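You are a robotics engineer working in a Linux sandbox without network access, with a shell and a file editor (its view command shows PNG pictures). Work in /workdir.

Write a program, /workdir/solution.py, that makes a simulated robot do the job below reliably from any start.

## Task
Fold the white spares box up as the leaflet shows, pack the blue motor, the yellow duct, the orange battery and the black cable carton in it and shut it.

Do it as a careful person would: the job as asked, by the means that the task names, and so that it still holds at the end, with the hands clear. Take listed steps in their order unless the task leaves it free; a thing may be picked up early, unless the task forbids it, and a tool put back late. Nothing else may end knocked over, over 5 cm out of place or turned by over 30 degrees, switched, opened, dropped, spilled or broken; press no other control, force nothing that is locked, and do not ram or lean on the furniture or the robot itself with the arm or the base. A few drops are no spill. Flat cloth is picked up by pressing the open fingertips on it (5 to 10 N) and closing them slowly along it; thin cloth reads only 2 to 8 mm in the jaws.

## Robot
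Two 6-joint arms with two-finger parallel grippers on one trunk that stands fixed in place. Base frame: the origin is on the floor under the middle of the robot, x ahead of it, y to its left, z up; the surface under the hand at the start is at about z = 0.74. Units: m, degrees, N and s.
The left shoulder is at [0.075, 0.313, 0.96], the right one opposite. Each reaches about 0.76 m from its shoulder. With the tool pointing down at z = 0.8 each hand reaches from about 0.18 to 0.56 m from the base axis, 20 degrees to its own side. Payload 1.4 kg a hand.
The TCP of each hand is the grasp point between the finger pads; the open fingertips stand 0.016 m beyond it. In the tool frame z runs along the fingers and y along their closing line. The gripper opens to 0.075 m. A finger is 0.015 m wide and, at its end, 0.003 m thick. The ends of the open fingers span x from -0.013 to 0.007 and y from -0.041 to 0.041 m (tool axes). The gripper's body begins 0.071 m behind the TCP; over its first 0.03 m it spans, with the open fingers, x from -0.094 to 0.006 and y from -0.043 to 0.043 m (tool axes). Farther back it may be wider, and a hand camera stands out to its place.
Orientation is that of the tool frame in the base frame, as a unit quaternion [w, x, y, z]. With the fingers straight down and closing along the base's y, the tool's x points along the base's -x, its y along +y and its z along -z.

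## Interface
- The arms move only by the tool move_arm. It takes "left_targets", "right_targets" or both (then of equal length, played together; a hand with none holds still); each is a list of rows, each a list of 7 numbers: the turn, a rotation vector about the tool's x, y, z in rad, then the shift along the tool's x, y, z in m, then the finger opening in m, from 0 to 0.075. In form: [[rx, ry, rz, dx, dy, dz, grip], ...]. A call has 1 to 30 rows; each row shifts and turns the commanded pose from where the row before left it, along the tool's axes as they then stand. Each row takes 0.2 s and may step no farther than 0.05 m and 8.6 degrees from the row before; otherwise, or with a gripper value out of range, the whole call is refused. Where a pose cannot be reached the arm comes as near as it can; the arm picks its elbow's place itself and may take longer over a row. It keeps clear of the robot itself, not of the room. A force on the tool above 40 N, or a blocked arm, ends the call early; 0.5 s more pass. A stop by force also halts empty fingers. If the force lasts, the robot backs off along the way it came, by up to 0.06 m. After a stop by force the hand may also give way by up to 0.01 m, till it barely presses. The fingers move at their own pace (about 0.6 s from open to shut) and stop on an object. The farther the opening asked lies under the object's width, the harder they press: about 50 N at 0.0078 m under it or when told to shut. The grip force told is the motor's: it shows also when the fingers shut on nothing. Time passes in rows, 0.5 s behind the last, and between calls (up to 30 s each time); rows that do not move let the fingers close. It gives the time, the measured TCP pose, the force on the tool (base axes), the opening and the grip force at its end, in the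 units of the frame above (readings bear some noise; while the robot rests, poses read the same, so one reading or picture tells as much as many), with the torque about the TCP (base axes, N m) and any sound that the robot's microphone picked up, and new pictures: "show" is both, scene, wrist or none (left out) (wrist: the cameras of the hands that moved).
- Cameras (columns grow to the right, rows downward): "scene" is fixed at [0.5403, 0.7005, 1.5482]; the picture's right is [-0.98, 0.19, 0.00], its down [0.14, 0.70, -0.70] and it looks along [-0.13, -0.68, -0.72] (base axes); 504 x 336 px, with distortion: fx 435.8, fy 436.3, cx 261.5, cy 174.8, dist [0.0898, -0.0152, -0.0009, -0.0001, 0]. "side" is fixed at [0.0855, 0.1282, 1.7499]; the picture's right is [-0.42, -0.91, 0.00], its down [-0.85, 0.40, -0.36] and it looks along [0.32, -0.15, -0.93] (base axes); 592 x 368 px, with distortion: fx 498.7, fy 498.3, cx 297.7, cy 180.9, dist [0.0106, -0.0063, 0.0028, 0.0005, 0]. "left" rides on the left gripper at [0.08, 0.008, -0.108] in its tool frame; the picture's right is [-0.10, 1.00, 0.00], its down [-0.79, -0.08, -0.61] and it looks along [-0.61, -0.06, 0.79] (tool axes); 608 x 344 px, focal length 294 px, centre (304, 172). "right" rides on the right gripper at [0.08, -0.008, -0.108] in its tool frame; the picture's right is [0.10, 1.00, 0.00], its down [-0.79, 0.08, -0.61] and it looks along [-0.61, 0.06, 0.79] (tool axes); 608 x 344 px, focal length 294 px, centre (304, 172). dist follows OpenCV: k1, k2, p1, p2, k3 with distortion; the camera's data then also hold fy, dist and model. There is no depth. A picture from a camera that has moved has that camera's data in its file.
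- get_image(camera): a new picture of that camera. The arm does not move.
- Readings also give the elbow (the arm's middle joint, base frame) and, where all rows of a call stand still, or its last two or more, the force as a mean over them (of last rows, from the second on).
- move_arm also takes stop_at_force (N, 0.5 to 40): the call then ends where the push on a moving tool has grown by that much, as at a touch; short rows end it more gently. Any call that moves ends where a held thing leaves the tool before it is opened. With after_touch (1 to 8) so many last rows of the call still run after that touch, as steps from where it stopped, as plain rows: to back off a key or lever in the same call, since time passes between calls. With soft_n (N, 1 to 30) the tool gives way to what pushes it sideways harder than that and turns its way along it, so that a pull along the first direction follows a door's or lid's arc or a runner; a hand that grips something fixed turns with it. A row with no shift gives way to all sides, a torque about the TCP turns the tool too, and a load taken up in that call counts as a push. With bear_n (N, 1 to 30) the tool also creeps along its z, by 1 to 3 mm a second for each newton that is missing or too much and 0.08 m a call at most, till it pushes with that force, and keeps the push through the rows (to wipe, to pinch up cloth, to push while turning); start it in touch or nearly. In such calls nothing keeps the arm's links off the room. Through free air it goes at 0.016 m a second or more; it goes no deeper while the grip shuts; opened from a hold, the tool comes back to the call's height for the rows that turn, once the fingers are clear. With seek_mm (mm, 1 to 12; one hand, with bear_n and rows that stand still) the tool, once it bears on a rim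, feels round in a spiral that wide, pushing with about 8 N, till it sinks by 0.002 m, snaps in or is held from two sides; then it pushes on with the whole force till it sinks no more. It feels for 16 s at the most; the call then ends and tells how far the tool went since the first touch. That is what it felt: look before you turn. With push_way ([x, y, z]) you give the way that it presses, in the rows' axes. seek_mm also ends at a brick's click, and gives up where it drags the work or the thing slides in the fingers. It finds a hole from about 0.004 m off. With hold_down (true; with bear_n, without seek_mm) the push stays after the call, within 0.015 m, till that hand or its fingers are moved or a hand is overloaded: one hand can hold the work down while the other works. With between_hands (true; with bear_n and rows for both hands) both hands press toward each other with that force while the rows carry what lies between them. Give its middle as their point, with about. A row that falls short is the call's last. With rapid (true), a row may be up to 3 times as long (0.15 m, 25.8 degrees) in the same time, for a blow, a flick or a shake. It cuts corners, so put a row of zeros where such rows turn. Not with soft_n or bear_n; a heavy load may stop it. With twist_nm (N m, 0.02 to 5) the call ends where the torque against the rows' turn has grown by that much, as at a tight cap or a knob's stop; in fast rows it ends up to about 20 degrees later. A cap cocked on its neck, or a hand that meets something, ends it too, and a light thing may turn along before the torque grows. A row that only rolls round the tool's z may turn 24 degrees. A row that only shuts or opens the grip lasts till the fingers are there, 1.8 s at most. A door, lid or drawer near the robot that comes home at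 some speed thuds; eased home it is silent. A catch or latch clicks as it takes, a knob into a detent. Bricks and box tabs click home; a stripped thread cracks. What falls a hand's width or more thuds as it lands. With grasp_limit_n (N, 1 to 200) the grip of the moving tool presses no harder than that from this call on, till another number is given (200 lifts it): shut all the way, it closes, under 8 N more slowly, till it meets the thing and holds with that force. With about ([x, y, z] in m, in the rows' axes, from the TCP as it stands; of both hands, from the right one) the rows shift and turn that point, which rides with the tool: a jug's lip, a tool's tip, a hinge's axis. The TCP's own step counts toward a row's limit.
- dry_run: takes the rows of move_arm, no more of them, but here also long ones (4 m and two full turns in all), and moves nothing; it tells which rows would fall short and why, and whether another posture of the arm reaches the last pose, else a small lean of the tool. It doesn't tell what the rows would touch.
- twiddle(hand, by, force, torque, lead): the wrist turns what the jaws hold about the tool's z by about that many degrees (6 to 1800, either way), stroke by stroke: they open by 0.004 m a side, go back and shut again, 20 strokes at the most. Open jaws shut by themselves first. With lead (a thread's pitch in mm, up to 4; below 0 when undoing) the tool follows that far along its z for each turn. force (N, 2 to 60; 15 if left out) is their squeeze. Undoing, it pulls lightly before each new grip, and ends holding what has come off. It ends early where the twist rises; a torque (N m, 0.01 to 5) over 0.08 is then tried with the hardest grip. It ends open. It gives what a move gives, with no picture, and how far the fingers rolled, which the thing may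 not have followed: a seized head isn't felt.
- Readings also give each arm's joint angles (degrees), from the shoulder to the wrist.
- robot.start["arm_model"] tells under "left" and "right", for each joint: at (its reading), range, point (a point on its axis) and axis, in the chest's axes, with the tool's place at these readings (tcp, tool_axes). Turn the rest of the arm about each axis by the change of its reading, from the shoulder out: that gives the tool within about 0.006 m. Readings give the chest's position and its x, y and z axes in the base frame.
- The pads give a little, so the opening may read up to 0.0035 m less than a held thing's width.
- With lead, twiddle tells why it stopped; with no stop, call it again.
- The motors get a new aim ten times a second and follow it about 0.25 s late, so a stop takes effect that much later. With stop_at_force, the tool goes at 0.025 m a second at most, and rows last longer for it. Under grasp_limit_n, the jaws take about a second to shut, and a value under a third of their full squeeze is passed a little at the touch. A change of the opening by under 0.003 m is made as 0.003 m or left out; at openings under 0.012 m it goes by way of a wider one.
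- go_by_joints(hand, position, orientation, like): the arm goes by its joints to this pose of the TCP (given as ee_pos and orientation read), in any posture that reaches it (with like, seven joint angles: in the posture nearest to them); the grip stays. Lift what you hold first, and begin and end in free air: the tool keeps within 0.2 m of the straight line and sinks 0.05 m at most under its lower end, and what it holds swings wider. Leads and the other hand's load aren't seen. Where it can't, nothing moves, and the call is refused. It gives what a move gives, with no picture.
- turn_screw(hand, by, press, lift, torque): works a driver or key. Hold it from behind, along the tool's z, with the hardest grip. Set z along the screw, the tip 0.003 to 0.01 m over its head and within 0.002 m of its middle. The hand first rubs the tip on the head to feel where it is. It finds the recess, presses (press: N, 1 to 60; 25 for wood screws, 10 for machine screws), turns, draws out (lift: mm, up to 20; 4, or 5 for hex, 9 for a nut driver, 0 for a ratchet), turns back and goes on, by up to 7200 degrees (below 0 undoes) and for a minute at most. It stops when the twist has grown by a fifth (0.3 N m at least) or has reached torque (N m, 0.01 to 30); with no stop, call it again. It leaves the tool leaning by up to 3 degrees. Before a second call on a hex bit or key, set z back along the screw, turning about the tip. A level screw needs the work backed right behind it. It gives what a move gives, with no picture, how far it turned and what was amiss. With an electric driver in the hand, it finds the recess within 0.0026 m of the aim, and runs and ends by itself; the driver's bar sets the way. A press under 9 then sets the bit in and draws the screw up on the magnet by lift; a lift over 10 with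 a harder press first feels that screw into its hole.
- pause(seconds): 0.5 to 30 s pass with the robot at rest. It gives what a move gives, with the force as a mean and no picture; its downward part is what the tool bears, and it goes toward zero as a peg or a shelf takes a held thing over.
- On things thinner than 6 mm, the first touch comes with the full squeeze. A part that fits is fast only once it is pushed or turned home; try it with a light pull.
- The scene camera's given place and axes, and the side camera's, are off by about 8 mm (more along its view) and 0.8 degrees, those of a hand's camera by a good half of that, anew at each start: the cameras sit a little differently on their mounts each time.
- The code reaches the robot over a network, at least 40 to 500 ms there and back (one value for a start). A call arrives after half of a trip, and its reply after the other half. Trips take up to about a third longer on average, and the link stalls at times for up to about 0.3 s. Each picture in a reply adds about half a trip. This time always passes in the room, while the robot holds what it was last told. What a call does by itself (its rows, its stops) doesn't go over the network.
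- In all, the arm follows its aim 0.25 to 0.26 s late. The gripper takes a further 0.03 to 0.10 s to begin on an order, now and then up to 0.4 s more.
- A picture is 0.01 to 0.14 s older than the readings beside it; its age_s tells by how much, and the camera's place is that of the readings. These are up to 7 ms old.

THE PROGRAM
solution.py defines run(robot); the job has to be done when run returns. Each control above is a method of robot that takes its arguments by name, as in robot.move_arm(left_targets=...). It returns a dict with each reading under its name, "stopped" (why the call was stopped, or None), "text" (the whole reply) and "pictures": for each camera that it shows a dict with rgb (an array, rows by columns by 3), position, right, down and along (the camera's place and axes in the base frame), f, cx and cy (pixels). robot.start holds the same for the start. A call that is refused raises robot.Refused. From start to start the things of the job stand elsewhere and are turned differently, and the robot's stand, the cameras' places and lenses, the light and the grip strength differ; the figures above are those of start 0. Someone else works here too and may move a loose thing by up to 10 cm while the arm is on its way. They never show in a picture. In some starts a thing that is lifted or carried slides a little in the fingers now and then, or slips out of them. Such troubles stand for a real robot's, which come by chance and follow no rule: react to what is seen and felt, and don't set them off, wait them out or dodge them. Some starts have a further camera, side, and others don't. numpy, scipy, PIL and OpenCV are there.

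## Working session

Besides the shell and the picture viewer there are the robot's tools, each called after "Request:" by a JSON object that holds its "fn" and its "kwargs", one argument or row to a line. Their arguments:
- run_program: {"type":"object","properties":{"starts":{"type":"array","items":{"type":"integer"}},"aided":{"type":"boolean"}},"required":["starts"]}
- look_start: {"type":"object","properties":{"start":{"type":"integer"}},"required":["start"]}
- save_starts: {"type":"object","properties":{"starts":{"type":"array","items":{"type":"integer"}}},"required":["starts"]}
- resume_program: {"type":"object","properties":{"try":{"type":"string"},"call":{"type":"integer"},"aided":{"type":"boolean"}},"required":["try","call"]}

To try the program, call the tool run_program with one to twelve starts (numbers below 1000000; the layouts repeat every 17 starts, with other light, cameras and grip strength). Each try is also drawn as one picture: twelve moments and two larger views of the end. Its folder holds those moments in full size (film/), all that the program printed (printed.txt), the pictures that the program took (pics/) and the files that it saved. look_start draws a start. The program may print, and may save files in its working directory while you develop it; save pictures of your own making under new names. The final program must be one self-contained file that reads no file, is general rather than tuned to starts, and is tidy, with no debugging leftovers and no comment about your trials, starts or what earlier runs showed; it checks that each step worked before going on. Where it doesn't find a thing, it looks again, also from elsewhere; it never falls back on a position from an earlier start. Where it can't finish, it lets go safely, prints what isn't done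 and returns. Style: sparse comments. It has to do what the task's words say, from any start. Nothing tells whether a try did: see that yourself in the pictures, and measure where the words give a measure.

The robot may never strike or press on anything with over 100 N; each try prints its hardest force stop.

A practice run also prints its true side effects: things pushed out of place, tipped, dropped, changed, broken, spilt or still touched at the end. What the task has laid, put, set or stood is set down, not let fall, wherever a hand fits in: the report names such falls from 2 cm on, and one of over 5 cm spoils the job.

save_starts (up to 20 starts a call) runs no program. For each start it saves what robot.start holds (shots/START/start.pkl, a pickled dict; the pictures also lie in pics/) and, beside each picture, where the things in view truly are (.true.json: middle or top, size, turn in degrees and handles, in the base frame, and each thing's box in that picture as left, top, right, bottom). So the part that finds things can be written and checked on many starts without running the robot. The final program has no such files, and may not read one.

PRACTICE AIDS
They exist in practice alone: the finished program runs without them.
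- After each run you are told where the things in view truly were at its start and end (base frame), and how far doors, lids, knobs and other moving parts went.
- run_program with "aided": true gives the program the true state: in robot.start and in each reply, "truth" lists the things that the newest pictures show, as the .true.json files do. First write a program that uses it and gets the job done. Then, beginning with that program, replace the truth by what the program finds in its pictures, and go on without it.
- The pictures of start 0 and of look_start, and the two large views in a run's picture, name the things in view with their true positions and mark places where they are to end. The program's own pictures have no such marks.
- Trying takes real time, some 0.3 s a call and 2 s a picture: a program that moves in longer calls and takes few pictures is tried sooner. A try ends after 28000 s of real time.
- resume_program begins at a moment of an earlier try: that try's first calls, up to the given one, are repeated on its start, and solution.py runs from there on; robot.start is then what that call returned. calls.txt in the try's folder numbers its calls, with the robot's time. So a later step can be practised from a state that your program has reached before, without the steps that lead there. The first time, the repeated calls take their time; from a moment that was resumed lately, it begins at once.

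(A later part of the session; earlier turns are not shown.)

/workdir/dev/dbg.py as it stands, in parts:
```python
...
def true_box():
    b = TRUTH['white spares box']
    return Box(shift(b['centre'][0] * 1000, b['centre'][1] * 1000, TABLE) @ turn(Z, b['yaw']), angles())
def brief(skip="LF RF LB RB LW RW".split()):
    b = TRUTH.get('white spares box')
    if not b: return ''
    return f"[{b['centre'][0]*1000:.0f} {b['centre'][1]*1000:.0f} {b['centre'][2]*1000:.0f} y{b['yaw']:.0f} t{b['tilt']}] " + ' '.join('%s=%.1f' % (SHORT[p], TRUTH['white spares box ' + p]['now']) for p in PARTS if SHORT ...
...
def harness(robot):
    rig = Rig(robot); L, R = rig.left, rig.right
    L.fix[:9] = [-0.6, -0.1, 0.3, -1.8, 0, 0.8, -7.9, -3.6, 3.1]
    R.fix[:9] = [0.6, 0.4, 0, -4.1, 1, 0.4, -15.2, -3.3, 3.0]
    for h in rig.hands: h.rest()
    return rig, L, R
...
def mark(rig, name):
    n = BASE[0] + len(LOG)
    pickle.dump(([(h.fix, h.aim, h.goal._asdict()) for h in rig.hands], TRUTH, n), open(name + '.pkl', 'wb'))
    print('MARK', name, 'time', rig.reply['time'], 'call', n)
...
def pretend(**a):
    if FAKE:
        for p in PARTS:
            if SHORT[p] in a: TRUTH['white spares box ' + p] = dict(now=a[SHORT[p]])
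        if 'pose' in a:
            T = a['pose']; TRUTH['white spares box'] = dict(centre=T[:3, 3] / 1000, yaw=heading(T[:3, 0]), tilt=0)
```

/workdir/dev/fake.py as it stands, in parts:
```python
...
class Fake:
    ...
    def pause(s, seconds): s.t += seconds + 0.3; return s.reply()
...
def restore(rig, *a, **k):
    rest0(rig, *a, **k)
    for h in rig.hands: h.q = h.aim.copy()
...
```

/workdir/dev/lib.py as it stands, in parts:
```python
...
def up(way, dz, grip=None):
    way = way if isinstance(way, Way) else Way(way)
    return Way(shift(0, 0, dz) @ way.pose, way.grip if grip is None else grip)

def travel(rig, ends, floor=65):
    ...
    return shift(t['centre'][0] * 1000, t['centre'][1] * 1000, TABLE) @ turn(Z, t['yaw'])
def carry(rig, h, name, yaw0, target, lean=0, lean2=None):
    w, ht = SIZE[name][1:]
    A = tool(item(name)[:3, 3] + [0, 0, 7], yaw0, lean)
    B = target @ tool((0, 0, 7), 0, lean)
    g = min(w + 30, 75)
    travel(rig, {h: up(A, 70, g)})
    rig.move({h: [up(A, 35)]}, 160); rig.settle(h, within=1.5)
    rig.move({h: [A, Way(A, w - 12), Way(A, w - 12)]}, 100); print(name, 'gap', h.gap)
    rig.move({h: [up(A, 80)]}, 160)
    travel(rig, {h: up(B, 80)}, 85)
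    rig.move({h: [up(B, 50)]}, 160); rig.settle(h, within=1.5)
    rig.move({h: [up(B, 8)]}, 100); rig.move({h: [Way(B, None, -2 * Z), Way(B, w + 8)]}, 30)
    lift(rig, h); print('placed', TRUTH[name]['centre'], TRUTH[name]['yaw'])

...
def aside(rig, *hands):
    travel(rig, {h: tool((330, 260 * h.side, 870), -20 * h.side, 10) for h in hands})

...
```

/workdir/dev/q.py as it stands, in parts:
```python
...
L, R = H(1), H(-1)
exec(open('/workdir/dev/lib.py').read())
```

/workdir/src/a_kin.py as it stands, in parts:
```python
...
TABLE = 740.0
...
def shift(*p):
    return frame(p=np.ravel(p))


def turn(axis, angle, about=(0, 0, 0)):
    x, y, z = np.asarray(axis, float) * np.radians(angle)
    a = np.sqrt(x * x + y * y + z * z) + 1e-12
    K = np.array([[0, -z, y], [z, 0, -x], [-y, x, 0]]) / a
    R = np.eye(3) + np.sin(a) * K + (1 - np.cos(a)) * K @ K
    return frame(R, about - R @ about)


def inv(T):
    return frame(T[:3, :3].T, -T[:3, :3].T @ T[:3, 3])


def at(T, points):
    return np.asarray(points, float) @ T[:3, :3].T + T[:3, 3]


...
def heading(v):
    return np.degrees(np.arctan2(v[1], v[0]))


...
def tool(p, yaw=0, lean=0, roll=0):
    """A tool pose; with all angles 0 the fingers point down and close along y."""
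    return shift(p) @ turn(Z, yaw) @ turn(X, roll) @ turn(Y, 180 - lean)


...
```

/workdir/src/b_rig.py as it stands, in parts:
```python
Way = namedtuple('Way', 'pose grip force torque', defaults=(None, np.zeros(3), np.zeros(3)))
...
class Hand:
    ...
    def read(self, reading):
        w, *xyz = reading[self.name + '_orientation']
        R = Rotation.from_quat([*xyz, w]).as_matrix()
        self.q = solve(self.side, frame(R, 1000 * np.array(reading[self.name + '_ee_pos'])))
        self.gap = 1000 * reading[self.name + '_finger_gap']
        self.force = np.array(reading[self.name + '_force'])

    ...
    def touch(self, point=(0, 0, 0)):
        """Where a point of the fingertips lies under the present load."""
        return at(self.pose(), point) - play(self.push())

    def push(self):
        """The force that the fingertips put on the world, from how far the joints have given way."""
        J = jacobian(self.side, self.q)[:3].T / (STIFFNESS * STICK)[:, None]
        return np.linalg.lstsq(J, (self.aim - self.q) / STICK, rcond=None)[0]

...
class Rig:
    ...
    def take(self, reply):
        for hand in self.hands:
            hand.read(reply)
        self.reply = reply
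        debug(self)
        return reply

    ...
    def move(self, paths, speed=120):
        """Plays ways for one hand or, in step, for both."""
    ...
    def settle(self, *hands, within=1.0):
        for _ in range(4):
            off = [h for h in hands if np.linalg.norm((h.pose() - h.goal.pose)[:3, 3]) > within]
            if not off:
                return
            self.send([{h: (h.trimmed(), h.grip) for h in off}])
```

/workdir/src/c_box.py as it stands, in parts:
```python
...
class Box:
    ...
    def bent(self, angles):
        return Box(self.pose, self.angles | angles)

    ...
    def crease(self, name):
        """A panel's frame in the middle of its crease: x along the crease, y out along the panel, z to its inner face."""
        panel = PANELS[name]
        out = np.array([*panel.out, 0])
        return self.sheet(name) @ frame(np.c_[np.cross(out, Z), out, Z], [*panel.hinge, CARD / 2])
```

```bash
cd /workdir && cat dev/dbg.py dev/clear.py dev/e4.py dev/fake.py mk.sh
```

```text
import pickle, os, sys
np.set_printoptions(precision=1, suppress=True, linewidth=200)
PARTS = ['left side', 'right side', 'left front ear', 'right front ear', 'left back ear', 'right back ear', 'front wall', 'wall top', 'inner wall', 'back wall', 'lid', 'left lid wing', 'right lid wing', 'lid flap']
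SHORT = dict(zip(PARTS, 'LS RS LF RF LB RB FW WT IW BW LID LW RW FL'.split()))
MINE = {p: p.replace('lid wing', 'wing').replace('lid flap', 'flap') for p in PARTS}
STRICT = [True]; LOG = []; TRUTH = {}
def note(reply):
    for t in reply.get('truth') or []: TRUTH[t['name']] = t
def debug(rig):
    r = rig.reply; note(r)
    for line in r['text'].splitlines():
        if any(w in line for w in ('sound', 'heard', 'reach', 'clear', 'click', 'thud')): print('  !', line[:200])
    if r['stopped']: print("  ! stopped", r["stopped"][:60], r["stopped"][130:330])
    LOG.append({h.name: (h.q, h.aim.copy(), h.force, h.gap) for h in rig.hands} | {'truth': r.get('truth')})
def angles():
    return {MINE[p]: TRUTH['white spares box ' + p]['now'] for p in PARTS if 'white spares box ' + p in TRUTH}
def true_box():
    b = TRUTH['white spares box']
    return Box(shift(b['centre'][0] * 1000, b['centre'][1] * 1000, TABLE) @ turn(Z, b['yaw']), angles())
def brief(skip="LF RF LB RB LW RW".split()):
    b = TRUTH.get('white spares box')
    if not b: return ''
    return f"[{b['centre'][0]*1000:.0f} {b['centre'][1]*1000:.0f} {b['centre'][2]*1000:.0f} y{b['yaw']:.0f} t{b['tilt']}] " + ' '.join('%s=%.1f' % (SHORT[p], TRUTH['white spares box ' + p]['now']) for p in PARTS if SHORT[p] not in skip and abs(TRUTH.get('white spares box ' + p, {'now': 0})['now']) > 0.7)
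def run(robot):
    note(robot.start)
    try:
        main(robot)
    finally:
        pickle.dump(LOG, open('log.pkl', 'wb'))
def harness(robot):
    rig = Rig(robot); L, R = rig.left, rig.right
    L.fix[:9] = [-0.6, -0.1, 0.3, -1.8, 0, 0.8, -7.9, -3.6, 3.1]
    R.fix[:9] = [0.6, 0.4, 0, -4.1, 1, 0.4, -15.2, -3.3, 3.0]
    for h in rig.hands: h.rest()
    return rig, L, R
BASE = [0]
def mark(rig, name):
    n = BASE[0] + len(LOG)
    pickle.dump(([(h.fix, h.aim, h.goal._asdict()) for h in rig.hands], TRUTH, n), open(name + '.pkl', 'wb'))
    print('MARK', name, 'time', rig.reply['time'], 'call', n)
def restore(rig, path, base=0):
    hands, truth, *n = pickle.load(open('/workdir/runs/' + path + '.pkl', 'rb'))
    BASE[0] = n[0] if n else base
    TRUTH.update(truth); note(rig.robot.start)
    for h, (fix, aim, goal) in zip(rig.hands, hands): h.fix, h.aim, h.goal, h.grip = fix, aim, Way(**goal), goal['grip']
FAKE = False
def pretend(**a):
    if FAKE:
        for p in PARTS:
            if SHORT[p] in a: TRUTH['white spares box ' + p] = dict(now=a[SHORT[p]])
        if 'pose' in a:
            T = a['pose']; TRUTH['white spares box'] = dict(centre=T[:3, 3] / 1000, yaw=heading(T[:3, 0]), tilt=0)
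SECT = np.array([(16, -9, 6, 3), (0, -24, 6, 6.5), (-30, -52, 6, 20), (-45, -80, 6, 29), (-60, -80, 6, 29)], float)
_H = {}
def hull(gap):
    gap = round(gap)
    if gap in _H: return _H[gap]
    P = []
    for z in np.arange(16, -61, -3.):
        x0, x1, t = (np.interp(-z, -SECT[:, 0], SECT[:, k]) for k in (1, 2, 3))
        for x in np.linspace(x0, x1, int((x1 - x0) / 4) + 2):
            for s in (1, -1):
                ys = np.linspace(0, t, int(t / 4) + 2) if x in (x0, x1) else (0, t)
                P += [(x, s * (gap / 2 + y), z) for y in ys]
    for z in (-60, -74, -88):
        P += [(x, y, z) for x in np.linspace(-94, 6, 18) for y in np.linspace(-48, 48, 17) if z == -60 or abs(y) == 48 or x in (-94, 6)]
    for z in np.arange(-90, -200, -10):
        P += [(-44 + 30 * cos(a), 30 * sin(a), z) for a in range(0, 360, 20)]
    P += [(83 + a, b, -115 + c) for a in (-14, 0, 14) for b in (-20, 0, 20) for c in (-14, 0, 14)] + [(x, 0, -105) for x in range(6, 80, 8)]
    _H[gap] = np.array(P, float) - TCP_TO_TIP
    return _H[gap]
def panel_dist(box, name, pts):
    p = at(inv(box.sheet(name)), pts); o = np.array(PANELS[name].outline, float)
    o = cv2.convexHull(o.astype(np.float32))[:, 0].astype(float)
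    e = np.roll(o, -1, 0) - o; n = np.c_[e[:, 1], -e[:, 0]] / np.linalg.norm(e, axis=1)[:, None]
    d = (p[:, :2] @ n.T - (o * n).sum(1)).max(1); dz = np.abs(p[:, 2] - 1.5) - 1.5
    return np.where((d < 0) & (dz < 0), np.maximum(d, dz), np.hypot(np.maximum(d, 0), np.maximum(dz, 0)))
def clear(box, pose, gap, within=8, skip=()):
    pts = at(pose, hull(gap)); out = {}
    for name in PANELS:
        if name in skip: continue
        d = panel_dist(box, name, pts); k = d.argmin()
        if d[k] < within: out[name] = (float(round(d[k], 1)), int(-hull(gap)[k, 2]))
    if pts[:, 2].min() < TABLE + 1: out['table'] = (float(round(pts[:, 2].min() - TABLE, 1)), int(-hull(gap)[pts[:, 2].argmin(), 2]))
    return out
def apart(A, ga, B, gb):
    from scipy.spatial import cKDTree
    return round(cKDTree(at(A, hull(ga))).query(at(B, hull(gb))[::3])[0].min())
def main(robot):
    rig,L,R=harness(robot); restore(rig,'043_start13/j')
    pretend(pose=shift(391,-1,TABLE)@turn(Z,-11),BW=33,LID=9)
    release(rig,R); aside(rig,L)
    B=true_box().pose
    spot=lambda x,y,yaw: B@shift(x,y,3)@turn(Z,yaw)
    carry(rig,R,'black cable carton',-6,spot(12,4,90),25)
    carry(rig,R,'orange battery',-1,spot(-22,4,90))
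    aside(rig,R)
    carry(rig,L,'yellow duct',-20,spot(62,2,0),10)
    carry(rig,L,'blue motor',-20,spot(-64,2,0),10)
    mark(rig,'packed')
    shut(rig,L,R)
    mark(rig,'shut')
"""Kinematic stand-in: catches reach errors and exceptions. usage: fake.py [start]"""
import sys, pickle, os, io, contextlib, numpy as np
from scipy.spatial.transform import Rotation as Ro
os.makedirs('/tmp/fake', exist_ok=True); os.chdir('/tmp/fake')
ns = {}; exec(open('/workdir/solution.py').read(), ns)
if 'hull' not in ns: exec(open('/workdir/dev/clear.py').read(), ns)
from scipy.spatial import cKDTree
WARN = []
def body(h, q, gap):
    F = ns['links'](h.side, q); tip = F[-1] @ ns['shift'](ns['TCP_TO_TIP'])
    tip = ns['shift'](h.fix[6:9]) @ tip
    pts = ns['at'](tip, ns['hull'](gap)[::5])
    sph = np.array([F[i][:3, 3] * (1 - t) + F[i + 1][:3, 3] * t for i in (2, 3) for t in np.linspace(0, 1, 8)])
    return np.r_[pts, sph], np.r_[np.zeros(len(pts)), np.full(len(sph), 42)]
row0 = ns['Hand'].row
def row(h, aim, grip):
    out = row0(h, aim, grip); h.g = grip
    o = [x for x in f.rig.hands if x is not h][0]
    (A, ra), (B, rb) = body(h, h.aim, grip), body(o, o.aim, getattr(o, 'g', 75))
    d = (np.linalg.norm(A[::3, None] - B[None, ::3], axis=2) - ra[::3, None] - rb[None, ::3]).min() if np.linalg.norm(A[0] - B[0]) < 400 else 99
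    import traceback
    who = lambda: [x.name for x in traceback.extract_stack()[-9:-3] if x.name not in ('run', '<module>', 'move', 'send')]
    if d < 12: WARN.append(f'arms {d:.0f} {who()}')
    m = (A[:, 0] - ra < 165) & (A[:, 2] - ra < 897) & (abs(A[:, 1]) < 425)
    if m.any(): WARN.append(f'plate {h.name} {(A[m][0]/20).round()*20} r{ra[m][0]} tip {(A[0]/30).round()*30} {who()}')
    return out
ns['Hand'].row = row
class Fake:
    class Refused(Exception): pass
    def __init__(s, n):
        s.start = pickle.load(open(f'/workdir/shots/{n}/start.pkl', 'rb')); s.t = 0; s.r = dict(s.start); s.r['truth'] = None; s.start = dict(s.r)
    def reply(s):
        rig = s.rig
        for h in rig.hands:
            q = h.aim - (h.bias(h.goal, h.aim) if False else 0)
            T = ns['links'](h.side, q)[-1]; x, y, z, w = Ro.from_matrix(T[:3, :3]).as_quat()
            s.r[h.name + '_ee_pos'] = T[:3, 3] / 1000; s.r[h.name + '_orientation'] = [w, x, y, z]
        return dict(s.r, time=round(s.t, 1), stopped=None, text='')
    def move_arm(s, **k):
        n = len(k.get('left_targets') or k.get('right_targets')); s.t += 0.2 * n + 0.8
        for side in ('left', 'right'):
            if k.get(side + '_targets'): s.r[side + '_finger_gap'] = k[side + '_targets'][-1][6]
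        return s.reply()
    def pause(s, seconds): s.t += seconds + 0.3; return s.reply()
f = Fake(int(sys.argv[1]) if len(sys.argv) > 1 else 13)
rest0 = ns.get('restore')
def restore(rig, *a, **k):
    rest0(rig, *a, **k)
    for h in rig.hands: h.q = h.aim.copy()
ns['restore'] = restore
init = ns['Rig'].__init__
def hook(self, robot): init(self, robot); f.rig = self
ns['Rig'].__init__ = hook
ns['Hand'].bias = lambda s, w, q: 0
ns['STICK'][:] = 1e-3
ns['FAKE'] = True
out = io.StringIO()
try:
    with contextlib.redirect_stdout(out): ns['run'](f)
    print(out.getvalue() if os.environ.get('V') else '', 'fake ok, time', round(f.t))
    for w in dict.fromkeys(WARN): print('WARN', w)
except Exception:
    import traceback; print(out.getvalue()[-600:]); print(traceback.format_exc()[-900:])
#!/bin/bash
cat src/a_kin.py src/b_rig.py src/c_box.py dev/dbg.py "$@" > solution.py
```

```bash
cd /workdir && python - <<'E'
import re
s=open('dev/lib.py').read()
s=s.replace("""    rig.move({h: [up(A, 80)]}, 160)
    travel(rig, {h: up(B, 80)}, 85)
    rig.move({h: [up(B, 50)]}, 160)""","""    rig.move({h: [up(A, high)]}, 160)
    travel(rig, {h: up(B, high)}, high)
    rig.move({h: [up(B, 50)]}, 160)""").replace("lean=0, lean2=None):","lean=0, high=80):").replace("Way(A, w - 12), Way(A, w - 12)","Way(A, w - 6), Way(A, w - 6)")
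open('dev/lib.py','w').write(s)
s=open('dev/e4.py').read()
s=s.replace("aside(rig,R)\n","aside(rig,R); mark(rig,'bars')\n").replace("spot(62,2,0),10)","spot(62,2,0),10,160); rig.move({L:[up(L.goal,90)]})").replace("spot(-64,2,0),10)","spot(-64,2,0),10,160)")
s=s.replace("    carry(rig,L,'blue","    travel(rig,{L:tool((440,340,900),-20,10)},160)\n    carry(rig,L,'blue")
open('dev/e4.py','w').write(s)
E
cat dev/e4.py; ./mk.sh dev/clear.py dev/lib.py dev/e4.py && python dev/fake.py
```

```text
def main(robot):
    rig,L,R=harness(robot); restore(rig,'043_start13/j')
    pretend(pose=shift(391,-1,TABLE)@turn(Z,-11),BW=33,LID=9)
    release(rig,R); aside(rig,L)
    B=true_box().pose
    spot=lambda x,y,yaw: B@shift(x,y,3)@turn(Z,yaw)
    carry(rig,R,'black cable carton',-6,spot(12,4,90),25)
    carry(rig,R,'orange battery',-1,spot(-22,4,90))
    aside(rig,R); mark(rig,'bars')
    carry(rig,L,'yellow duct',-20,spot(62,2,0),10,160); rig.move({L:[up(L.goal,90)]})
    travel(rig,{L:tool((440,340,900),-20,10)},160)
    carry(rig,L,'blue motor',-20,spot(-64,2,0),10,160)
    mark(rig,'packed')
    shut(rig,L,R)
    mark(rig,'shut')
black cable carton gap 22.0
placed [0.605, -0.148, 0.749] 174.0
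orange battery gap 14.0
placed [0.328, -0.254, 0.75] 179.0
MARK bars time 42.0 call 341
yellow duct gap 46.0

Traceback (most recent call last):
  File "/workdir/dev/fake.py", line 59, in <module>
    with contextlib.redirect_stdout(out): ns['run'](f)
                                          ~~~~~~~~~^^^
  File "<string>", line 364, in run
  File "<string>", line 818, in main
  File "<string>", line 549, in carry
  File "<string>", line 440, in travel
Trouble: left cannot reach [452.2 -10.9 910. ] [37.7 66.8 13.5 92.3 94.4 24.9]
```

```bash
cd /workdir && sed -i 's/spot(62,2,0),10,160)/spot(62,2,0),25,150)/; s/spot(-64,2,0),10,160)/spot(-64,2,0),20,150)/; s/tool((440,340,900),-20,10),160/tool((440,340,900),-20,25),160/; s/up(L.goal,90)/up(L.goal,80)/' dev/e4.py && ./mk.sh dev/clear.py dev/lib.py dev/e4.py && python dev/fake.py
```

```text
 fake ok, time 116
```

Request:
{"fn": "resume_program", "kwargs": {
  "try": "runs/043_start13",
  "call": 320,
  "aided": true
}}

```text
start 13: the program ran to its end; ended at 685 s after 94 calls; force stops 0; side effects: kit box lid is still touched; picture: runs/045_start13/film.png
truly, at the start (base frame, m): white spares box middle [0.365, 0.034, 0.741], turned -98.0 degrees; blue motor middle [0.445, 0.357, 0.754], turned -2.0 degrees; white spares box inside top [0.367, 0.034, 0.743], turned -98.0 degrees; yellow duct middle [0.388, 0.245, 0.753], turned -75.0 degrees; orange battery middle [0.396, -0.182, 0.75], turned -99.0 degrees; black cable carton middle [0.605, -0.148, 0.749], turned 174.0 degrees; white spares box right side middle [0.347, -0.087, 0.741], turned to 0.0 degrees (shut 90.0, open 0.0); white spares box right front ear middle [0.267, -0.075, 0.741], turned to -0.0 degrees (shut 90.0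, open 0.0); white spares box left front ear middle [0.302, 0.166, 0.741], turned to -0.0 degrees (shut 90.0, open 0.0); white spares box left side middle [0.383, 0.155, 0.741], turned to 0.0 degrees (shut 90.0, open 0.0); white spares box right back ear middle [0.426, -0.098, 0.741], turned to 0.0 degrees (shut 90.0, open 0.0); white spares box front wall middle [0.286, 0.045, 0.741], turned to -0.0 degrees (shut 90.0, open 0.0); white spares box left back ear middle [0.461, 0.143, 0.741], turned to 0.0 degrees (shut 90.0, open 0.0); white spares box wall top middle [0.263, 0.049, 0.741], turned to -0.0 degrees (shut 90.0, open 0.0); white spares box inner wall middle [0.239, 0.052, 0.741], turned to -0.0 degrees (shut 90.0, open 0.0); white spares box back wall middle [0.444, 0.022, 0.741], turned to -0.0 degrees (shut 90.0, open 0.0)
truly, at the end (base frame, m): white spares box middle [0.39, -0.005, 0.741], turned -11.0 degrees; blue motor middle [0.327, 0.017, 0.757], turned 7.0 degrees; white spares box inside top [0.39, -0.003, 0.743], turned -11.0 degrees; yellow duct middle [0.453, -0.011, 0.756], turned -65.0 degrees; orange battery middle [0.371, 0.003, 0.753], turned -102.0 degrees; black cable carton middle [0.408, -0.009, 0.752], turned -106.0 degrees; white spares box lid middle [0.395, 0.021, 0.816], turned to 63.3 degrees (shut 90.0, open 0.0); white spares box wall top middle [0.378, -0.06, 0.783], turned to 81.7 degrees (shut 90.0, open 0.0); white spares box front wall middle [0.378, -0.063, 0.762], turned to 89.3 degrees (shut 90.0, open 0.0); white spares box inner wall middle [0.379, -0.056, 0.763], turned to 97.2 degrees (shut 90.0, open 0.0); white spares box lid flap middle [0.383, -0.035, 0.852], turned to 32.6 degrees (shut 90.0, open 0.0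); white spares box back wall middle [0.402, 0.057, 0.762], turned to 77.0 degrees (shut 90.0, open 0.0); white spares box left lid wing middle [0.297, 0.029, 0.806], turned to 89.5 degrees (shut 90.0, open 0.0); white spares box left back ear middle [0.324, 0.066, 0.762], turned to 88.6 degrees (shut 90.0, open 0.0); white spares box right lid wing middle [0.487, -0.009, 0.806], turned to 91.8 degrees (shut 90.0, open 0.0); white spares box right back ear middle [0.477, 0.035, 0.762], turned to 88.6 degrees (shut 90.0, open 0.0)
truly, parts that move: white spares box right side turns from 90 (shut) to 0 (open) degrees: 0 at the start, 0 to 90 on the way, 90 at the end; white spares box right front ear turns from 90 (shut) to 0 (open) degrees: -0 at the start, -0 to -0 on the way, -0 at the end; white spares box left front ear turns from 90 (shut) to 0 (open) degrees: -0 at the start, -0 to -0 on the way, -0 at the end; white spares box left side turns from 90 (shut) to 0 (open) degrees: 0 at the start, 0 to 89.8 on the way, 89.8 at the end; white spares box right back ear turns from 90 (shut) to 0 (open) degrees: 0 at the start, 0 to 91.5 on the way, 88.6 at the end; white spares box front wall turns from 90 (shut) to 0 (open) degrees: -0 at the start, -0 to 90.7 on the way, 89.3 at the end; white spares box left back ear turns from 90 (shut) to 0 (open) degrees: 0 at the start, 0 to 91.5 on the way, 88.6 at the end; white spares box wall top turns from 90 (shut) to 0 (open) degrees: -0 at the start, -0 to 81.8 on the way, 81.7 at the end
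 ] [391 -4 741 y-12 t0] FW=89.3 BW=78.1 LID=14.6 LW=89.5 RW=92.0 FL=49.7
1 [ -0.1  23.7 109.7] [-0.7 -0.5  2.7] [  1.1 -70.6  27.5] [-0.1  1.3 -1. ] [391 -4 742 y-12 t0] FW=89.4 BW=90.6 LID=26.5 LW=89.5 RW=92.0 FL=49.7
52 [-0.1 11.3 96.6] [0.2 0.8 3. ] [  1.1 -71.   27.2] [ 0.1  1.6 -1.1] [391 -4 741 y-11 t0] FW=89.3 BW=90.6 LID=40.8 LW=89.5 RW=92.0 FL=49.7
42 [-0.9 10.  78.5] [0.5 0.6 1.1] [  1.1 -71.1  27.3] [ 0.1  1.6 -1.1] [390 -4 741 y-11 t0] FW=89.3 BW=90.6 LID=53.8 LW=89.5 RW=92.0 FL=49.7
32 [-0.8  5.9 66.9] [0.1 0.4 1.2] [  1.1 -70.9  27.2] [ 0.1  1.5 -1. ] [390 -4 741 y-11 t0] FW=89.3 BW=90.6 LID=65.7 LW=89.5 RW=92.0 FL=49.7
23 [-0.8  5.9 59. ] [ 0.1 -0.3  0.7] [  1.2 -70.9  27.3] [ 0.1  1.6 -1.1] [390 -4 741 y-11 t0] FW=89.3 BW=90.6 LID=74.1 LW=89.5 RW=92.0 FL=49.6
MARK k time 658.4 call 398
('tuck', -80) [-1.3  5.6 57.4] [ 0.1 -1.   2.9] [  2.  -80.   36.9] [-0.2  2.5 -0.6] [390 -4 741 y-11 t0] FW=89.3 BW=90.6 LID=75.9 LW=89.5 RW=92.0 FL=60.8
('tuck', -70) [-2.   2.2 63.2] [-0.4 -3.6  0.7] [  1.1 -71.1  37.8] [ 0.6  6.3 -1.8] [390 -3 741 y-11 t0] FW=89.4 BW=90.6 LID=72.4 LW=89.5 RW=92.0 FL=79.7
('tuck', -61) [-2.5  3.  64.2] [-1.5 -8.9  0.4] [ -0.6 -69.3  39.2] [ 2.2 14.5 -5.8] [390 -3 741 y-11 t0] FW=90.7 BW=90.6 LID=71.8 LW=89.5 RW=92.0 FL=83.9
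15 [-2.4  2.9 64.3] [ -2.1 -11.2  -9.1] [ -0.6 -69.2  39.2] [ 2.2 14.5 -5.8] [390 -2 741 y-11 t0] FW=90.7 BW=90.7 LID=71.7 LW=89.5 RW=92.0 FL=84.0
8 [-2.5  2.4 64.4] [ -2.2 -11.3 -15.3] [ -0.5 -69.2  39. ] [ 2.3 14.5 -5.6] [390 -2 741 y-11 t0] FW=90.6 BW=90.8 LID=71.6 LW=89.5 RW=92.0 FL=84.1
off [-1.7 -0.8 49.7] [-0.1 -0.1 -9.2] [ -1.9 -86.1  42.2] [ 0.4 -0.7  2.6] [390 -2 741 y-11 t0] FW=89.3 BW=90.6 LID=85.4 LW=89.5 RW=92.0 FL=28.4
('press', 10) [-1.6 -0.5 49.4] [  0.2   0.5 -14.1] [ -1.8 -86.2  42.1] [ 0.4 -0.7  2.5] [390 -2 741 y-11 t0] FW=89.3 BW=90.6 LID=85.8 LW=89.5 RW=92.0 FL=25.0
('press', 16) [-1.8  0.7 48. ] [  0.2   1.1 -20.2] [ -1.8 -86.3  42.1] [ 0.4 -0.7  2.5] [390 -2 741 y-11 t0] FW=89.3 BW=89.5 LID=88.0 LW=89.5 RW=92.0 FL=11.1
free [-1.5  5.1 94.7] [ 0.1 -0.9  7.2] [ -1.8 -86.6  42.1] [ 0.3 -0.6  2.4] [390 -5 741 y-11 t0] FW=89.3 BW=77.2 LID=63.3 LW=89.5 RW=91.9 FL=32.6
wait [-1.3  4.8 95.1] [ 0.1 -0.9  7.3] [ -2.  -86.9  42.1] [ 0.4 -0.4  2.1] [390 -5 741 y-11 t0] FW=89.3 BW=77.1 LID=63.3 LW=89.5 RW=91.9 FL=32.6
wait [-1.2  4.6 95.2] [ 0.1 -0.9  7.2] [ -1.9 -87.2  42.1] [ 0.4 -0.4  2. ] [390 -5 741 y-11 t0] FW=89.3 BW=77.0 LID=63.3 LW=89.5 RW=91.8 FL=32.6
MARK shut time 685.2 call 414
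```

```bash
cd /workdir && cat runs/045_start13/printed.txt | cut -c1-220; ls runs/045_start13 runs/045_start13/film
```

```text
black cable carton gap 26.5
placed [0.403, -0.003, 0.752] -101.0
orange battery gap 19.0
placed [0.372, 0.007, 0.753] -102.0
MARK bars time 594.3 call 353
yellow duct gap 47.4
placed [0.455, -0.007, 0.756] -65.0
blue motor gap 49.2
placed [0.329, 0.02, 0.757] 7.0
MARK packed time 645.2 call 389
ready [  0.8 174.1  77.1] [ 0.4 -0.2  4.2] [  1.  -70.8  27.6] [-0.1  1.4 -1.1] [391 -1 741 y-12 t0] FW=89.3 BW=32.6 LID=6.9 LW=89.5 RW=92.0 FL=49.7
0.35 [ -1.3 115.6 110.5] [0.3 1.  6.2] [  1.  -70.6  27.6] [-0.1  1.3 -1. ] [391 -1 741 y-12 t0] FW=89.3 BW=56.1 LID=10.9 LW=89.5 RW=92.0 FL=49.7
0.7 [ -2.2  62.1 120.1] [0.2 1.3 5.9] [  1.  -70.5  27.6] [-0.1  1.3 -1. ] [391 -4 741 y-12 t0] FW=89.3 BW=78.1 LID=14.6 LW=89.5 RW=92.0 FL=49.7
1 [ -0.1  23.7 109.7] [-0.7 -0.5  2.7] [  1.1 -70.6  27.5] [-0.1  1.3 -1. ] [391 -4 742 y-12 t0] FW=89.4 BW=90.6 LID=26.5 LW=89.5 RW=92.0 FL=49.7
52 [-0.1 11.3 96.6] [0.2 0.8 3. ] [  1.1 -71.   27.2] [ 0.1  1.6 -1.1] [391 -4 741 y-11 t0] FW=89.3 BW=90.6 LID=40.8 LW=89.5 RW=92.0 FL=49.7
42 [-0.9 10.  78.5] [0.5 0.6 1.1] [  1.1 -71.1  27.3] [ 0.1  1.6 -1.1] [390 -4 741 y-11 t0] FW=89.3 BW=90.6 LID=53.8 LW=89.5 RW=92.0 FL=49.7
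32 [-0.8  5.9 66.9] [0.1 0.4 1.2] [  1.1 -70.9  27.2] [ 0.1  1.5 -1. ] [390 -4 741 y-11 t0] FW=89.3 BW=90.6 LID=65.7 LW=89.5 RW=92.0 FL=49.7
23 [-0.8  5.9 59. ] [ 0.1 -0.3  0.7] [  1.2 -70.9  27.3] [ 0.1  1.6 -1.1] [390 -4 741 y-11 t0] FW=89.3 BW=90.6 LID=74.1 LW=89.5 RW=92.0 FL=49.6
MARK k time 658.4 call 398
('tuck', -80) [-1.3  5.6 57.4] [ 0.1 -1.   2.9] [  2.  -80.   36.9] [-0.2  2.5 -0.6] [390 -4 741 y-11 t0] FW=89.3 BW=90.6 LID=75.9 LW=89.5 RW=92.0 FL=60.8
('tuck', -70) [-2.   2.2 63.2] [-0.4 -3.6  0.7] [  1.1 -71.1  37.8] [ 0.6  6.3 -1.8] [390 -3 741 y-11 t0] FW=89.4 BW=90.6 LID=72.4 LW=89.5 RW=92.0 FL=79.7
('tuck', -61) [-2.5  3.  64.2] [-1.5 -8.9  0.4] [ -0.6 -69.3  39.2] [ 2.2 14.5 -5.8] [390 -3 741 y-11 t0] FW=90.7 BW=90.6 LID=71.8 LW=89.5 RW=92.0 FL=83.9
15 [-2.4  2.9 64.3] [ -2.1 -11.2  -9.1] [ -0.6 -69.2  39.2] [ 2.2 14.5 -5.8] [390 -2 741 y-11 t0] FW=90.7 BW=90.7 LID=71.7 LW=89.5 RW=92.0 FL=84.0
8 [-2.5  2.4 64.4] [ -2.2 -11.3 -15.3] [ -0.5 -69.2  39. ] [ 2.3 14.5 -5.6] [390 -2 741 y-11 t0] FW=90.6 BW=90.8 LID=71.6 LW=89.5 RW=92.0 FL=84.1
off [-1.7 -0.8 49.7] [-0.1 -0.1 -9.2] [ -1.9 -86.1  42.2] [ 0.4 -0.7  2.6] [390 -2 741 y-11 t0] FW=89.3 BW=90.6 LID=85.4 LW=89.5 RW=92.0 FL=28.4
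('press', 10) [-1.6 -0.5 49.4] [  0.2   0.5 -14.1] [ -1.8 -86.2  42.1] [ 0.4 -0.7  2.5] [390 -2 741 y-11 t0] FW=89.3 BW=90.6 LID=85.8 LW=89.5 RW=92.0 FL=25.0
('press', 16) [-1.8  0.7 48. ] [  0.2   1.1 -20.2] [ -1.8 -86.3  42.1] [ 0.4 -0.7  2.5] [390 -2 741 y-11 t0] FW=89.3 BW=89.5 LID=88.0 LW=89.5 RW=92.0 FL=11.1
free [-1.5  5.1 94.7] [ 0.1 -0.9  7.2] [ -1.8 -86.6  42.1] [ 0.3 -0.6  2.4] [390 -5 741 y-11 t0] FW=89.3 BW=77.2 LID=63.3 LW=89.5 RW=91.9 FL=32.6
wait [-1.3  4.8 95.1] [ 0.1 -0.9  7.3] [ -2.  -86.9  42.1] [ 0.4 -0.4  2.1] [390 -5 741 y-11 t0] FW=89.3 BW=77.1 LID=63.3 LW=89.5 RW=91.9 FL=32.6
wait [-1.2  4.6 95.2] [ 0.1 -0.9  7.2] [ -1.9 -87.2  42.1] [ 0.4 -0.4  2. ] [390 -5 741 y-11 t0] FW=89.3 BW=77.0 LID=63.3 LW=89.5 RW=91.8 FL=32.6
MARK shut time 685.2 call 414
runs/045_start13:
bars.pkl
calls.txt
film
film.png
k.pkl
log.pkl
packed.pkl
printed.txt
shut.pkl
solution.py

runs/045_start13/film:
00_537s.png
01_537s.png
02_567s.png
03_567s.png
04_597s.png
05_597s.png
06_631s.png
07_631s.png
08_665s.png
09_665s.png
10_685s.png
11_685s.png
```

View /workdir/runs/045_start13/film.png

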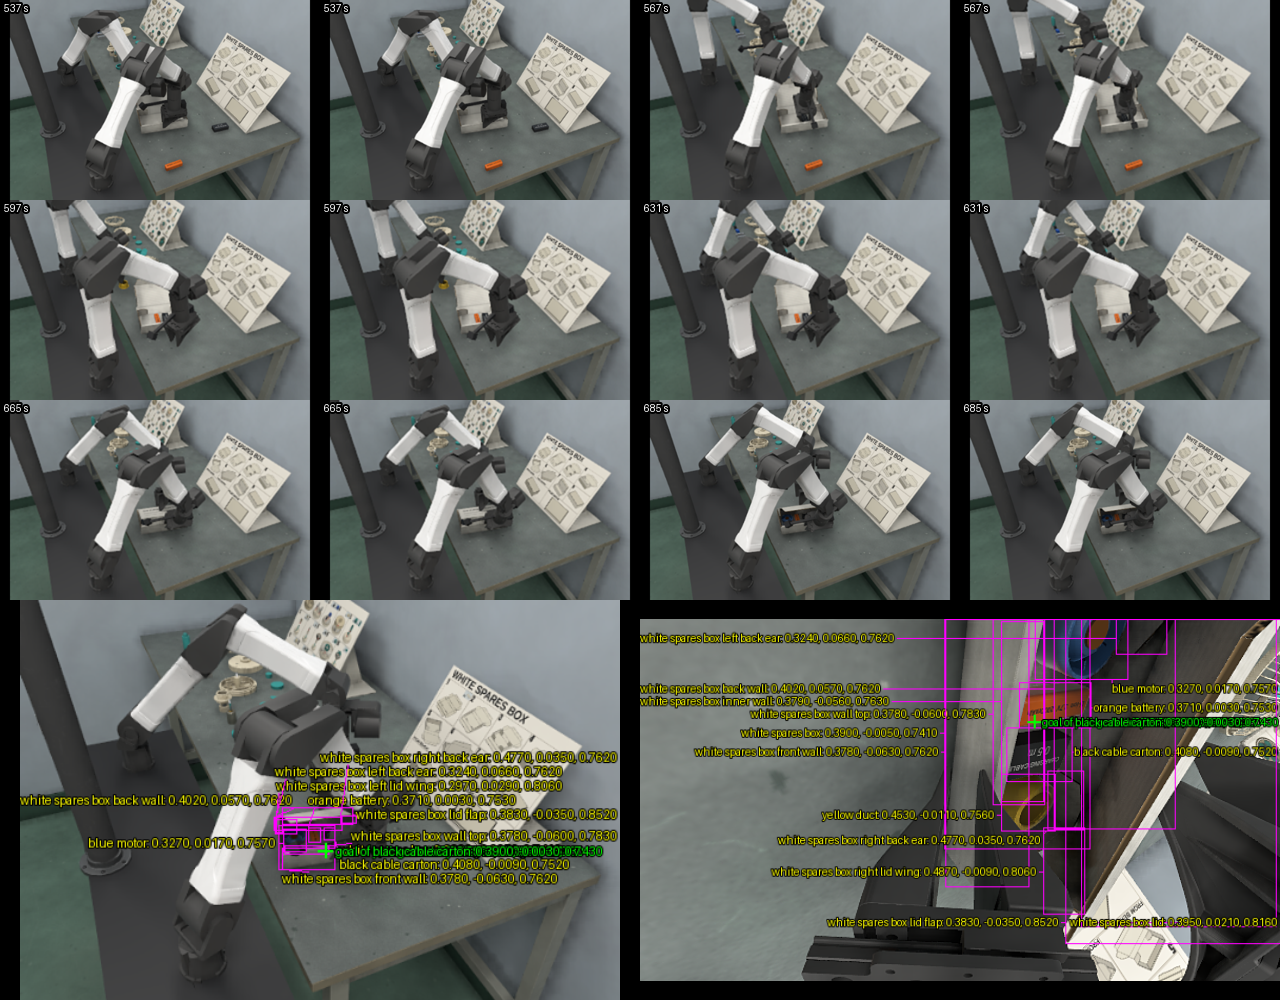

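```bash
cd /workdir && cat > dev/e4.py <<'E'
def main(robot):
    rig,L,R=harness(robot); restore(rig,'045_start13/k')
    pretend(pose=shift(391,-1,TABLE)@turn(Z,-11),BW=90,LID=74)
    h,o=L,R
    box = true_box(); B = box.pose
    say = lambda w: print(w, at(inv(B), h.touch((0, -h.gap / 2, 0))), h.push(), at(inv(B), o.touch((0,o.gap/2,0))), o.push(), brief(('LS','RS','LF','RF','LB','RB','WT','IW','LW','RW')))
    def lid(bw, ld, s, gap, roll, press=0, shove=0, off=0):
        C = box.bent({'back wall': bw, 'lid': ld}).crease('lid')
        T = B @ tool(at(inv(B) @ C, (0, s, -1.5 - off)), 0, 0, -roll) @ shift(0, gap / 2, 0)
        F = press * C[:3, 2]; G = -shove * B[:3, 1]
        return Way(T, gap, F + G, np.cross(T[:3, 1] * gap / 2, G - F))
    def astride(phi, press, shove=0, back=0):
        p = at(inv(B) @ box.bent({'back wall': 90, 'lid': 90 - phi}).crease('lid'), (0, 58, -1.5))
        d = np.array([61 + back, 32]) - p[1:]
        return lid(90, 90 - phi, 58, np.linalg.norm(d), -heading(d), press, shove)
    def funnel(y, z, roll, force=0, gap=22):
        return Way(B @ tool((0, y, z), 0, 0, roll) @ shift(0, gap / 2, 0), gap, force * B[:3, 1])
    rig.move({o: [funnel(-105, 25, 45,0,13), funnel(-105, 37, 45)], h:[astride(26,2)]}, 120); rig.settle(o, within=1.5); say('up')
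    for y, n in ((-85, 2), (-75, 5), (-63, 9), (-63,12)):
        rig.move({o: [funnel(y, 37, 45, n)], h: [astride(24, 3, n)]}, 40); say(('tuck', y))
    for phi, n in ((15, 6), (8, 9), (6,12)):
        rig.move({h: [astride(phi, n, 12)]}, 40); say(phi)
    rig.move({o: [funnel(-63, 37, 45), funnel(-100, 37, 45)], h: [astride(8, 8), astride(6, 9)]}, 80); say('off')
    for n in (10, 16):
        rig.move({h: [astride(0, n)]}, 40); say(('press', n))
    mark(rig,'pressed')
    rig.take(rig.robot.pause(seconds=2))
    rig.move({h: [astride(0, 0, 0, 5), up(astride(0, 0, 0, 8), 100)]}, 80); say('free')
    for k in range(2): rig.take(rig.robot.pause(seconds=3)); say('wait')
E
./mk.sh dev/clear.py dev/lib.py dev/e4.py && python dev/fake.py
```

```text
 fake ok, time 26
```

Request:
{"fn": "resume_program", "kwargs": {
  "try": "runs/045_start13",
  "call": 398,
  "aided": true
}}

```text
start 13: the program ran to its end; ended at 690 s after 19 calls; force stops 0; side effects: kit box lid is still touched; picture: runs/046_start13/film.png
truly, at the start (base frame, m): white spares box middle [0.365, 0.034, 0.741], turned -98.0 degrees; blue motor middle [0.445, 0.357, 0.754], turned -2.0 degrees; white spares box inside top [0.367, 0.034, 0.743], turned -98.0 degrees; yellow duct middle [0.388, 0.245, 0.753], turned -75.0 degrees; orange battery middle [0.396, -0.182, 0.75], turned -99.0 degrees; black cable carton middle [0.605, -0.148, 0.749], turned 174.0 degrees; white spares box right side middle [0.347, -0.087, 0.741], turned to 0.0 degrees (shut 90.0, open 0.0); white spares box right front ear middle [0.267, -0.075, 0.741], turned to -0.0 degrees (shut 90.0, open 0.0); white spares box left front ear middle [0.302, 0.166, 0.741], turned to -0.0 degrees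 (shut 90.0, open 0.0); white spares box left side middle [0.383, 0.155, 0.741], turned to 0.0 degrees (shut 90.0, open 0.0); white spares box right back ear middle [0.426, -0.098, 0.741], turned to 0.0 degrees (shut 90.0, open 0.0); white spares box front wall middle [0.286, 0.045, 0.741], turned to -0.0 degrees (shut 90.0, open 0.0); white spares box left back ear middle [0.461, 0.143, 0.741], turned to 0.0 degrees (shut 90.0, open 0.0); white spares box wall top middle [0.263, 0.049, 0.741], turned to -0.0 degrees (shut 90.0, open 0.0); white spares box inner wall middle [0.239, 0.052, 0.741], turned to -0.0 degrees (shut 90.0, open 0.0); white spares box back wall middle [0.444, 0.022, 0.741], turned to -0.0 degrees (shut 90.0, open 0.0)
truly, at the end (base frame, m): white spares box middle [0.38, -0.045, 0.741], turned -12.0 degrees; blue motor middle [0.317, -0.024, 0.757], turned 6.0 degrees; white spares box inside top [0.381, -0.043, 0.743], turned -12.0 degrees; yellow duct middle [0.444, -0.052, 0.756], turned -65.0 degrees; orange battery middle [0.361, -0.039, 0.753], turned -102.0 degrees; black cable carton middle [0.398, -0.051, 0.752], turned -106.0 degrees; white spares box wall top middle [0.369, -0.1, 0.783], turned to 81.5 degrees (shut 90.0, open 0.0); white spares box front wall middle [0.368, -0.103, 0.762], turned to 89.3 degrees (shut 90.0, open 0.0); white spares box inner wall middle [0.37, -0.096, 0.763], turned to 97.4 degrees (shut 90.0, open 0.0); white spares box lid flap middle [0.385, -0.024, 0.881], turned to 59.2 degrees (shut 90.0, open 0.0); white spares box lid middle [0.392, 0.011, 0.828], turned to 48.4 degrees (shut 90.0, open 0.0); white spares box left lid wing middle [0.294, 0.016, 0.825], turned to 88.7 degrees (shut 90.0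, open 0.0); white spares box left side middle [0.281, -0.024, 0.762], turned to 89.7 degrees (shut 90.0, open 0.0); white spares box right lid wing middle [0.484, -0.023, 0.825], turned to 91.3 degrees (shut 90.0, open 0.0); white spares box right side middle [0.48, -0.065, 0.762], turned to 89.9 degrees (shut 90.0, open 0.0); white spares box back wall middle [0.394, 0.022, 0.76], turned to 63.5 degrees (shut 90.0, open 0.0)
truly, parts that move: white spares box right side turns from 90 (shut) to 0 (open) degrees: 0 at the start, 0 to 90 on the way, 89.9 at the end; white spares box right front ear turns from 90 (shut) to 0 (open) degrees: -0 at the start, -0 to -0 on the way, -0 at the end; white spares box left front ear turns from 90 (shut) to 0 (open) degrees: -0 at the start, -0 to -0 on the way, -0 at the end; white spares box left side turns from 90 (shut) to 0 (open) degrees: 0 at the start, 0 to 89.8 on the way, 89.7 at the end; white spares box right back ear turns from 90 (shut) to 0 (open) degrees: 0 at the start, 0 to 106.5 on the way, 89.1 at the end; white spares box front wall turns from 90 (shut) to 0 (open) degrees: -0 at the start, -0 to 90.6 on the way, 89.3 at the end; white spares box left back ear turns from 90 (shut) to 0 (open) degrees: 0 at the start, 0 to 106.5 on the way, 89.1 at the end; white spares box wall top turns from 90 (shut) to 0 (open) degrees: -0 at the start, -0 to 81.8 on the way, 81.5 at the end
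up [ 0.3  8.7 58.6] [0.4 0.5 4.6] [  0.2 -96.1  33.8] [-0.  -0.7  1.6] [390 -4 741 y-11 t0] FW=89.3 BW=90.6 LID=74.6 FL=49.6
('tuck', -85) [-0.4  5.8 62.4] [-0.4 -2.3  0.1] [  0.1 -72.7  47.9] [ 0.2  2.8 -0.1] [390 -7 741 y-11 t0] FW=89.3 BW=90.6 LID=71.1 FL=57.2
('tuck', -75) [-0.7  1.4 68. ] [-0.9 -4.5 -0.6] [ -1.1 -61.4  46.7] [0.8 5.6 0.1] [388 -12 741 y-12 t0] FW=89.3 BW=90.6 LID=65.8 FL=92.8
('tuck', -63) [-1.2 -4.6 72.2] [-1.3 -7.5  0.2] [ -1.3 -56.4  44.8] [ 2.1 12.6 -2.3] [388 -12 742 y-11 t0] FW=90.6 BW=90.6 LID=65.0 FL=99.9
('tuck', -63) [-2.  -2.2 71.4] [ -1.8 -11.1   0.3] [ -2.3 -54.9  43.7] [ 2.7 14.6 -1.5] [388 -11 742 y-12 t0] FW=90.6 BW=90.6 LID=65.6 FL=100.7
15 [-0.8 -6.3 68.9] [ -2.6 -12.7  -8.6] [ -1.4 -55.3  38.1] [ 2.6 13.3  1.6] [388 -13 741 y-12 t0] FW=90.6 BW=90.7 LID=68.0 FL=104.7
8 [-1.1 -7.7 68.7] [ -2.5 -13.  -15.5] [ -1.3 -55.9  36.7] [ 2.3 13.1  2.1] [388 -14 741 y-12 t0] FW=90.6 BW=91.1 LID=68.1 FL=105.7
6 [-0.5 -9.3 67.3] [ -2.5 -12.6 -19.1] [ -0.9 -56.4  34.5] [ 2.2 12.9  2.6] [388 -15 741 y-12 t0] FW=90.4 BW=91.4 LID=69.0 FL=106.5
off [  2.1 -25.3  64.9] [ 1.1  3.3 -8.7] [ -0.2 -84.   38.8] [-1.3 -4.9  7.5] [383 -38 741 y-12 t0] FW=89.3 BW=84.2 LID=75.4 FL=87.3
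('press', 10) [  2.  -24.4  65.6] [  1.2   2.7 -17.2] [  0.2 -85.2  39.9] [-1.5 -3.7  5.9] [383 -38 741 y-12 t0] FW=89.3 BW=84.2 LID=75.3 FL=84.7
('press', 16) [  1.9 -24.   65.3] [  1.2   2.9 -23.5] [  0.2 -85.2  39.8] [-1.5 -3.7  5.9] [383 -39 741 y-12 t0] FW=89.3 BW=84.1 LID=75.3 FL=84.5
MARK pressed time 677.5 call 413
free [ -3.1  -0.1 133.2] [ 0.7 -0.4  9. ] [ -1.2 -86.2  43.3] [-1.1 -2.1  3. ] [380 -45 741 y-12 t0] FW=89.3 BW=63.5 LID=48.4 FL=59.2
wait [ -2.7  -0.3 133.5] [ 0.6 -0.2  9.1] [ -1.1 -86.4  43.6] [-1.1 -2.   2.9] [380 -45 741 y-12 t0] FW=89.3 BW=63.5 LID=48.4 FL=59.2
wait [ -2.4  -0.5 134.1] [ 0.6 -0.4  8.6] [ -0.9 -86.5  43.8] [-1.  -1.8  2.8] [380 -45 741 y-12 t0] FW=89.3 BW=63.5 LID=48.4 FL=59.2
```

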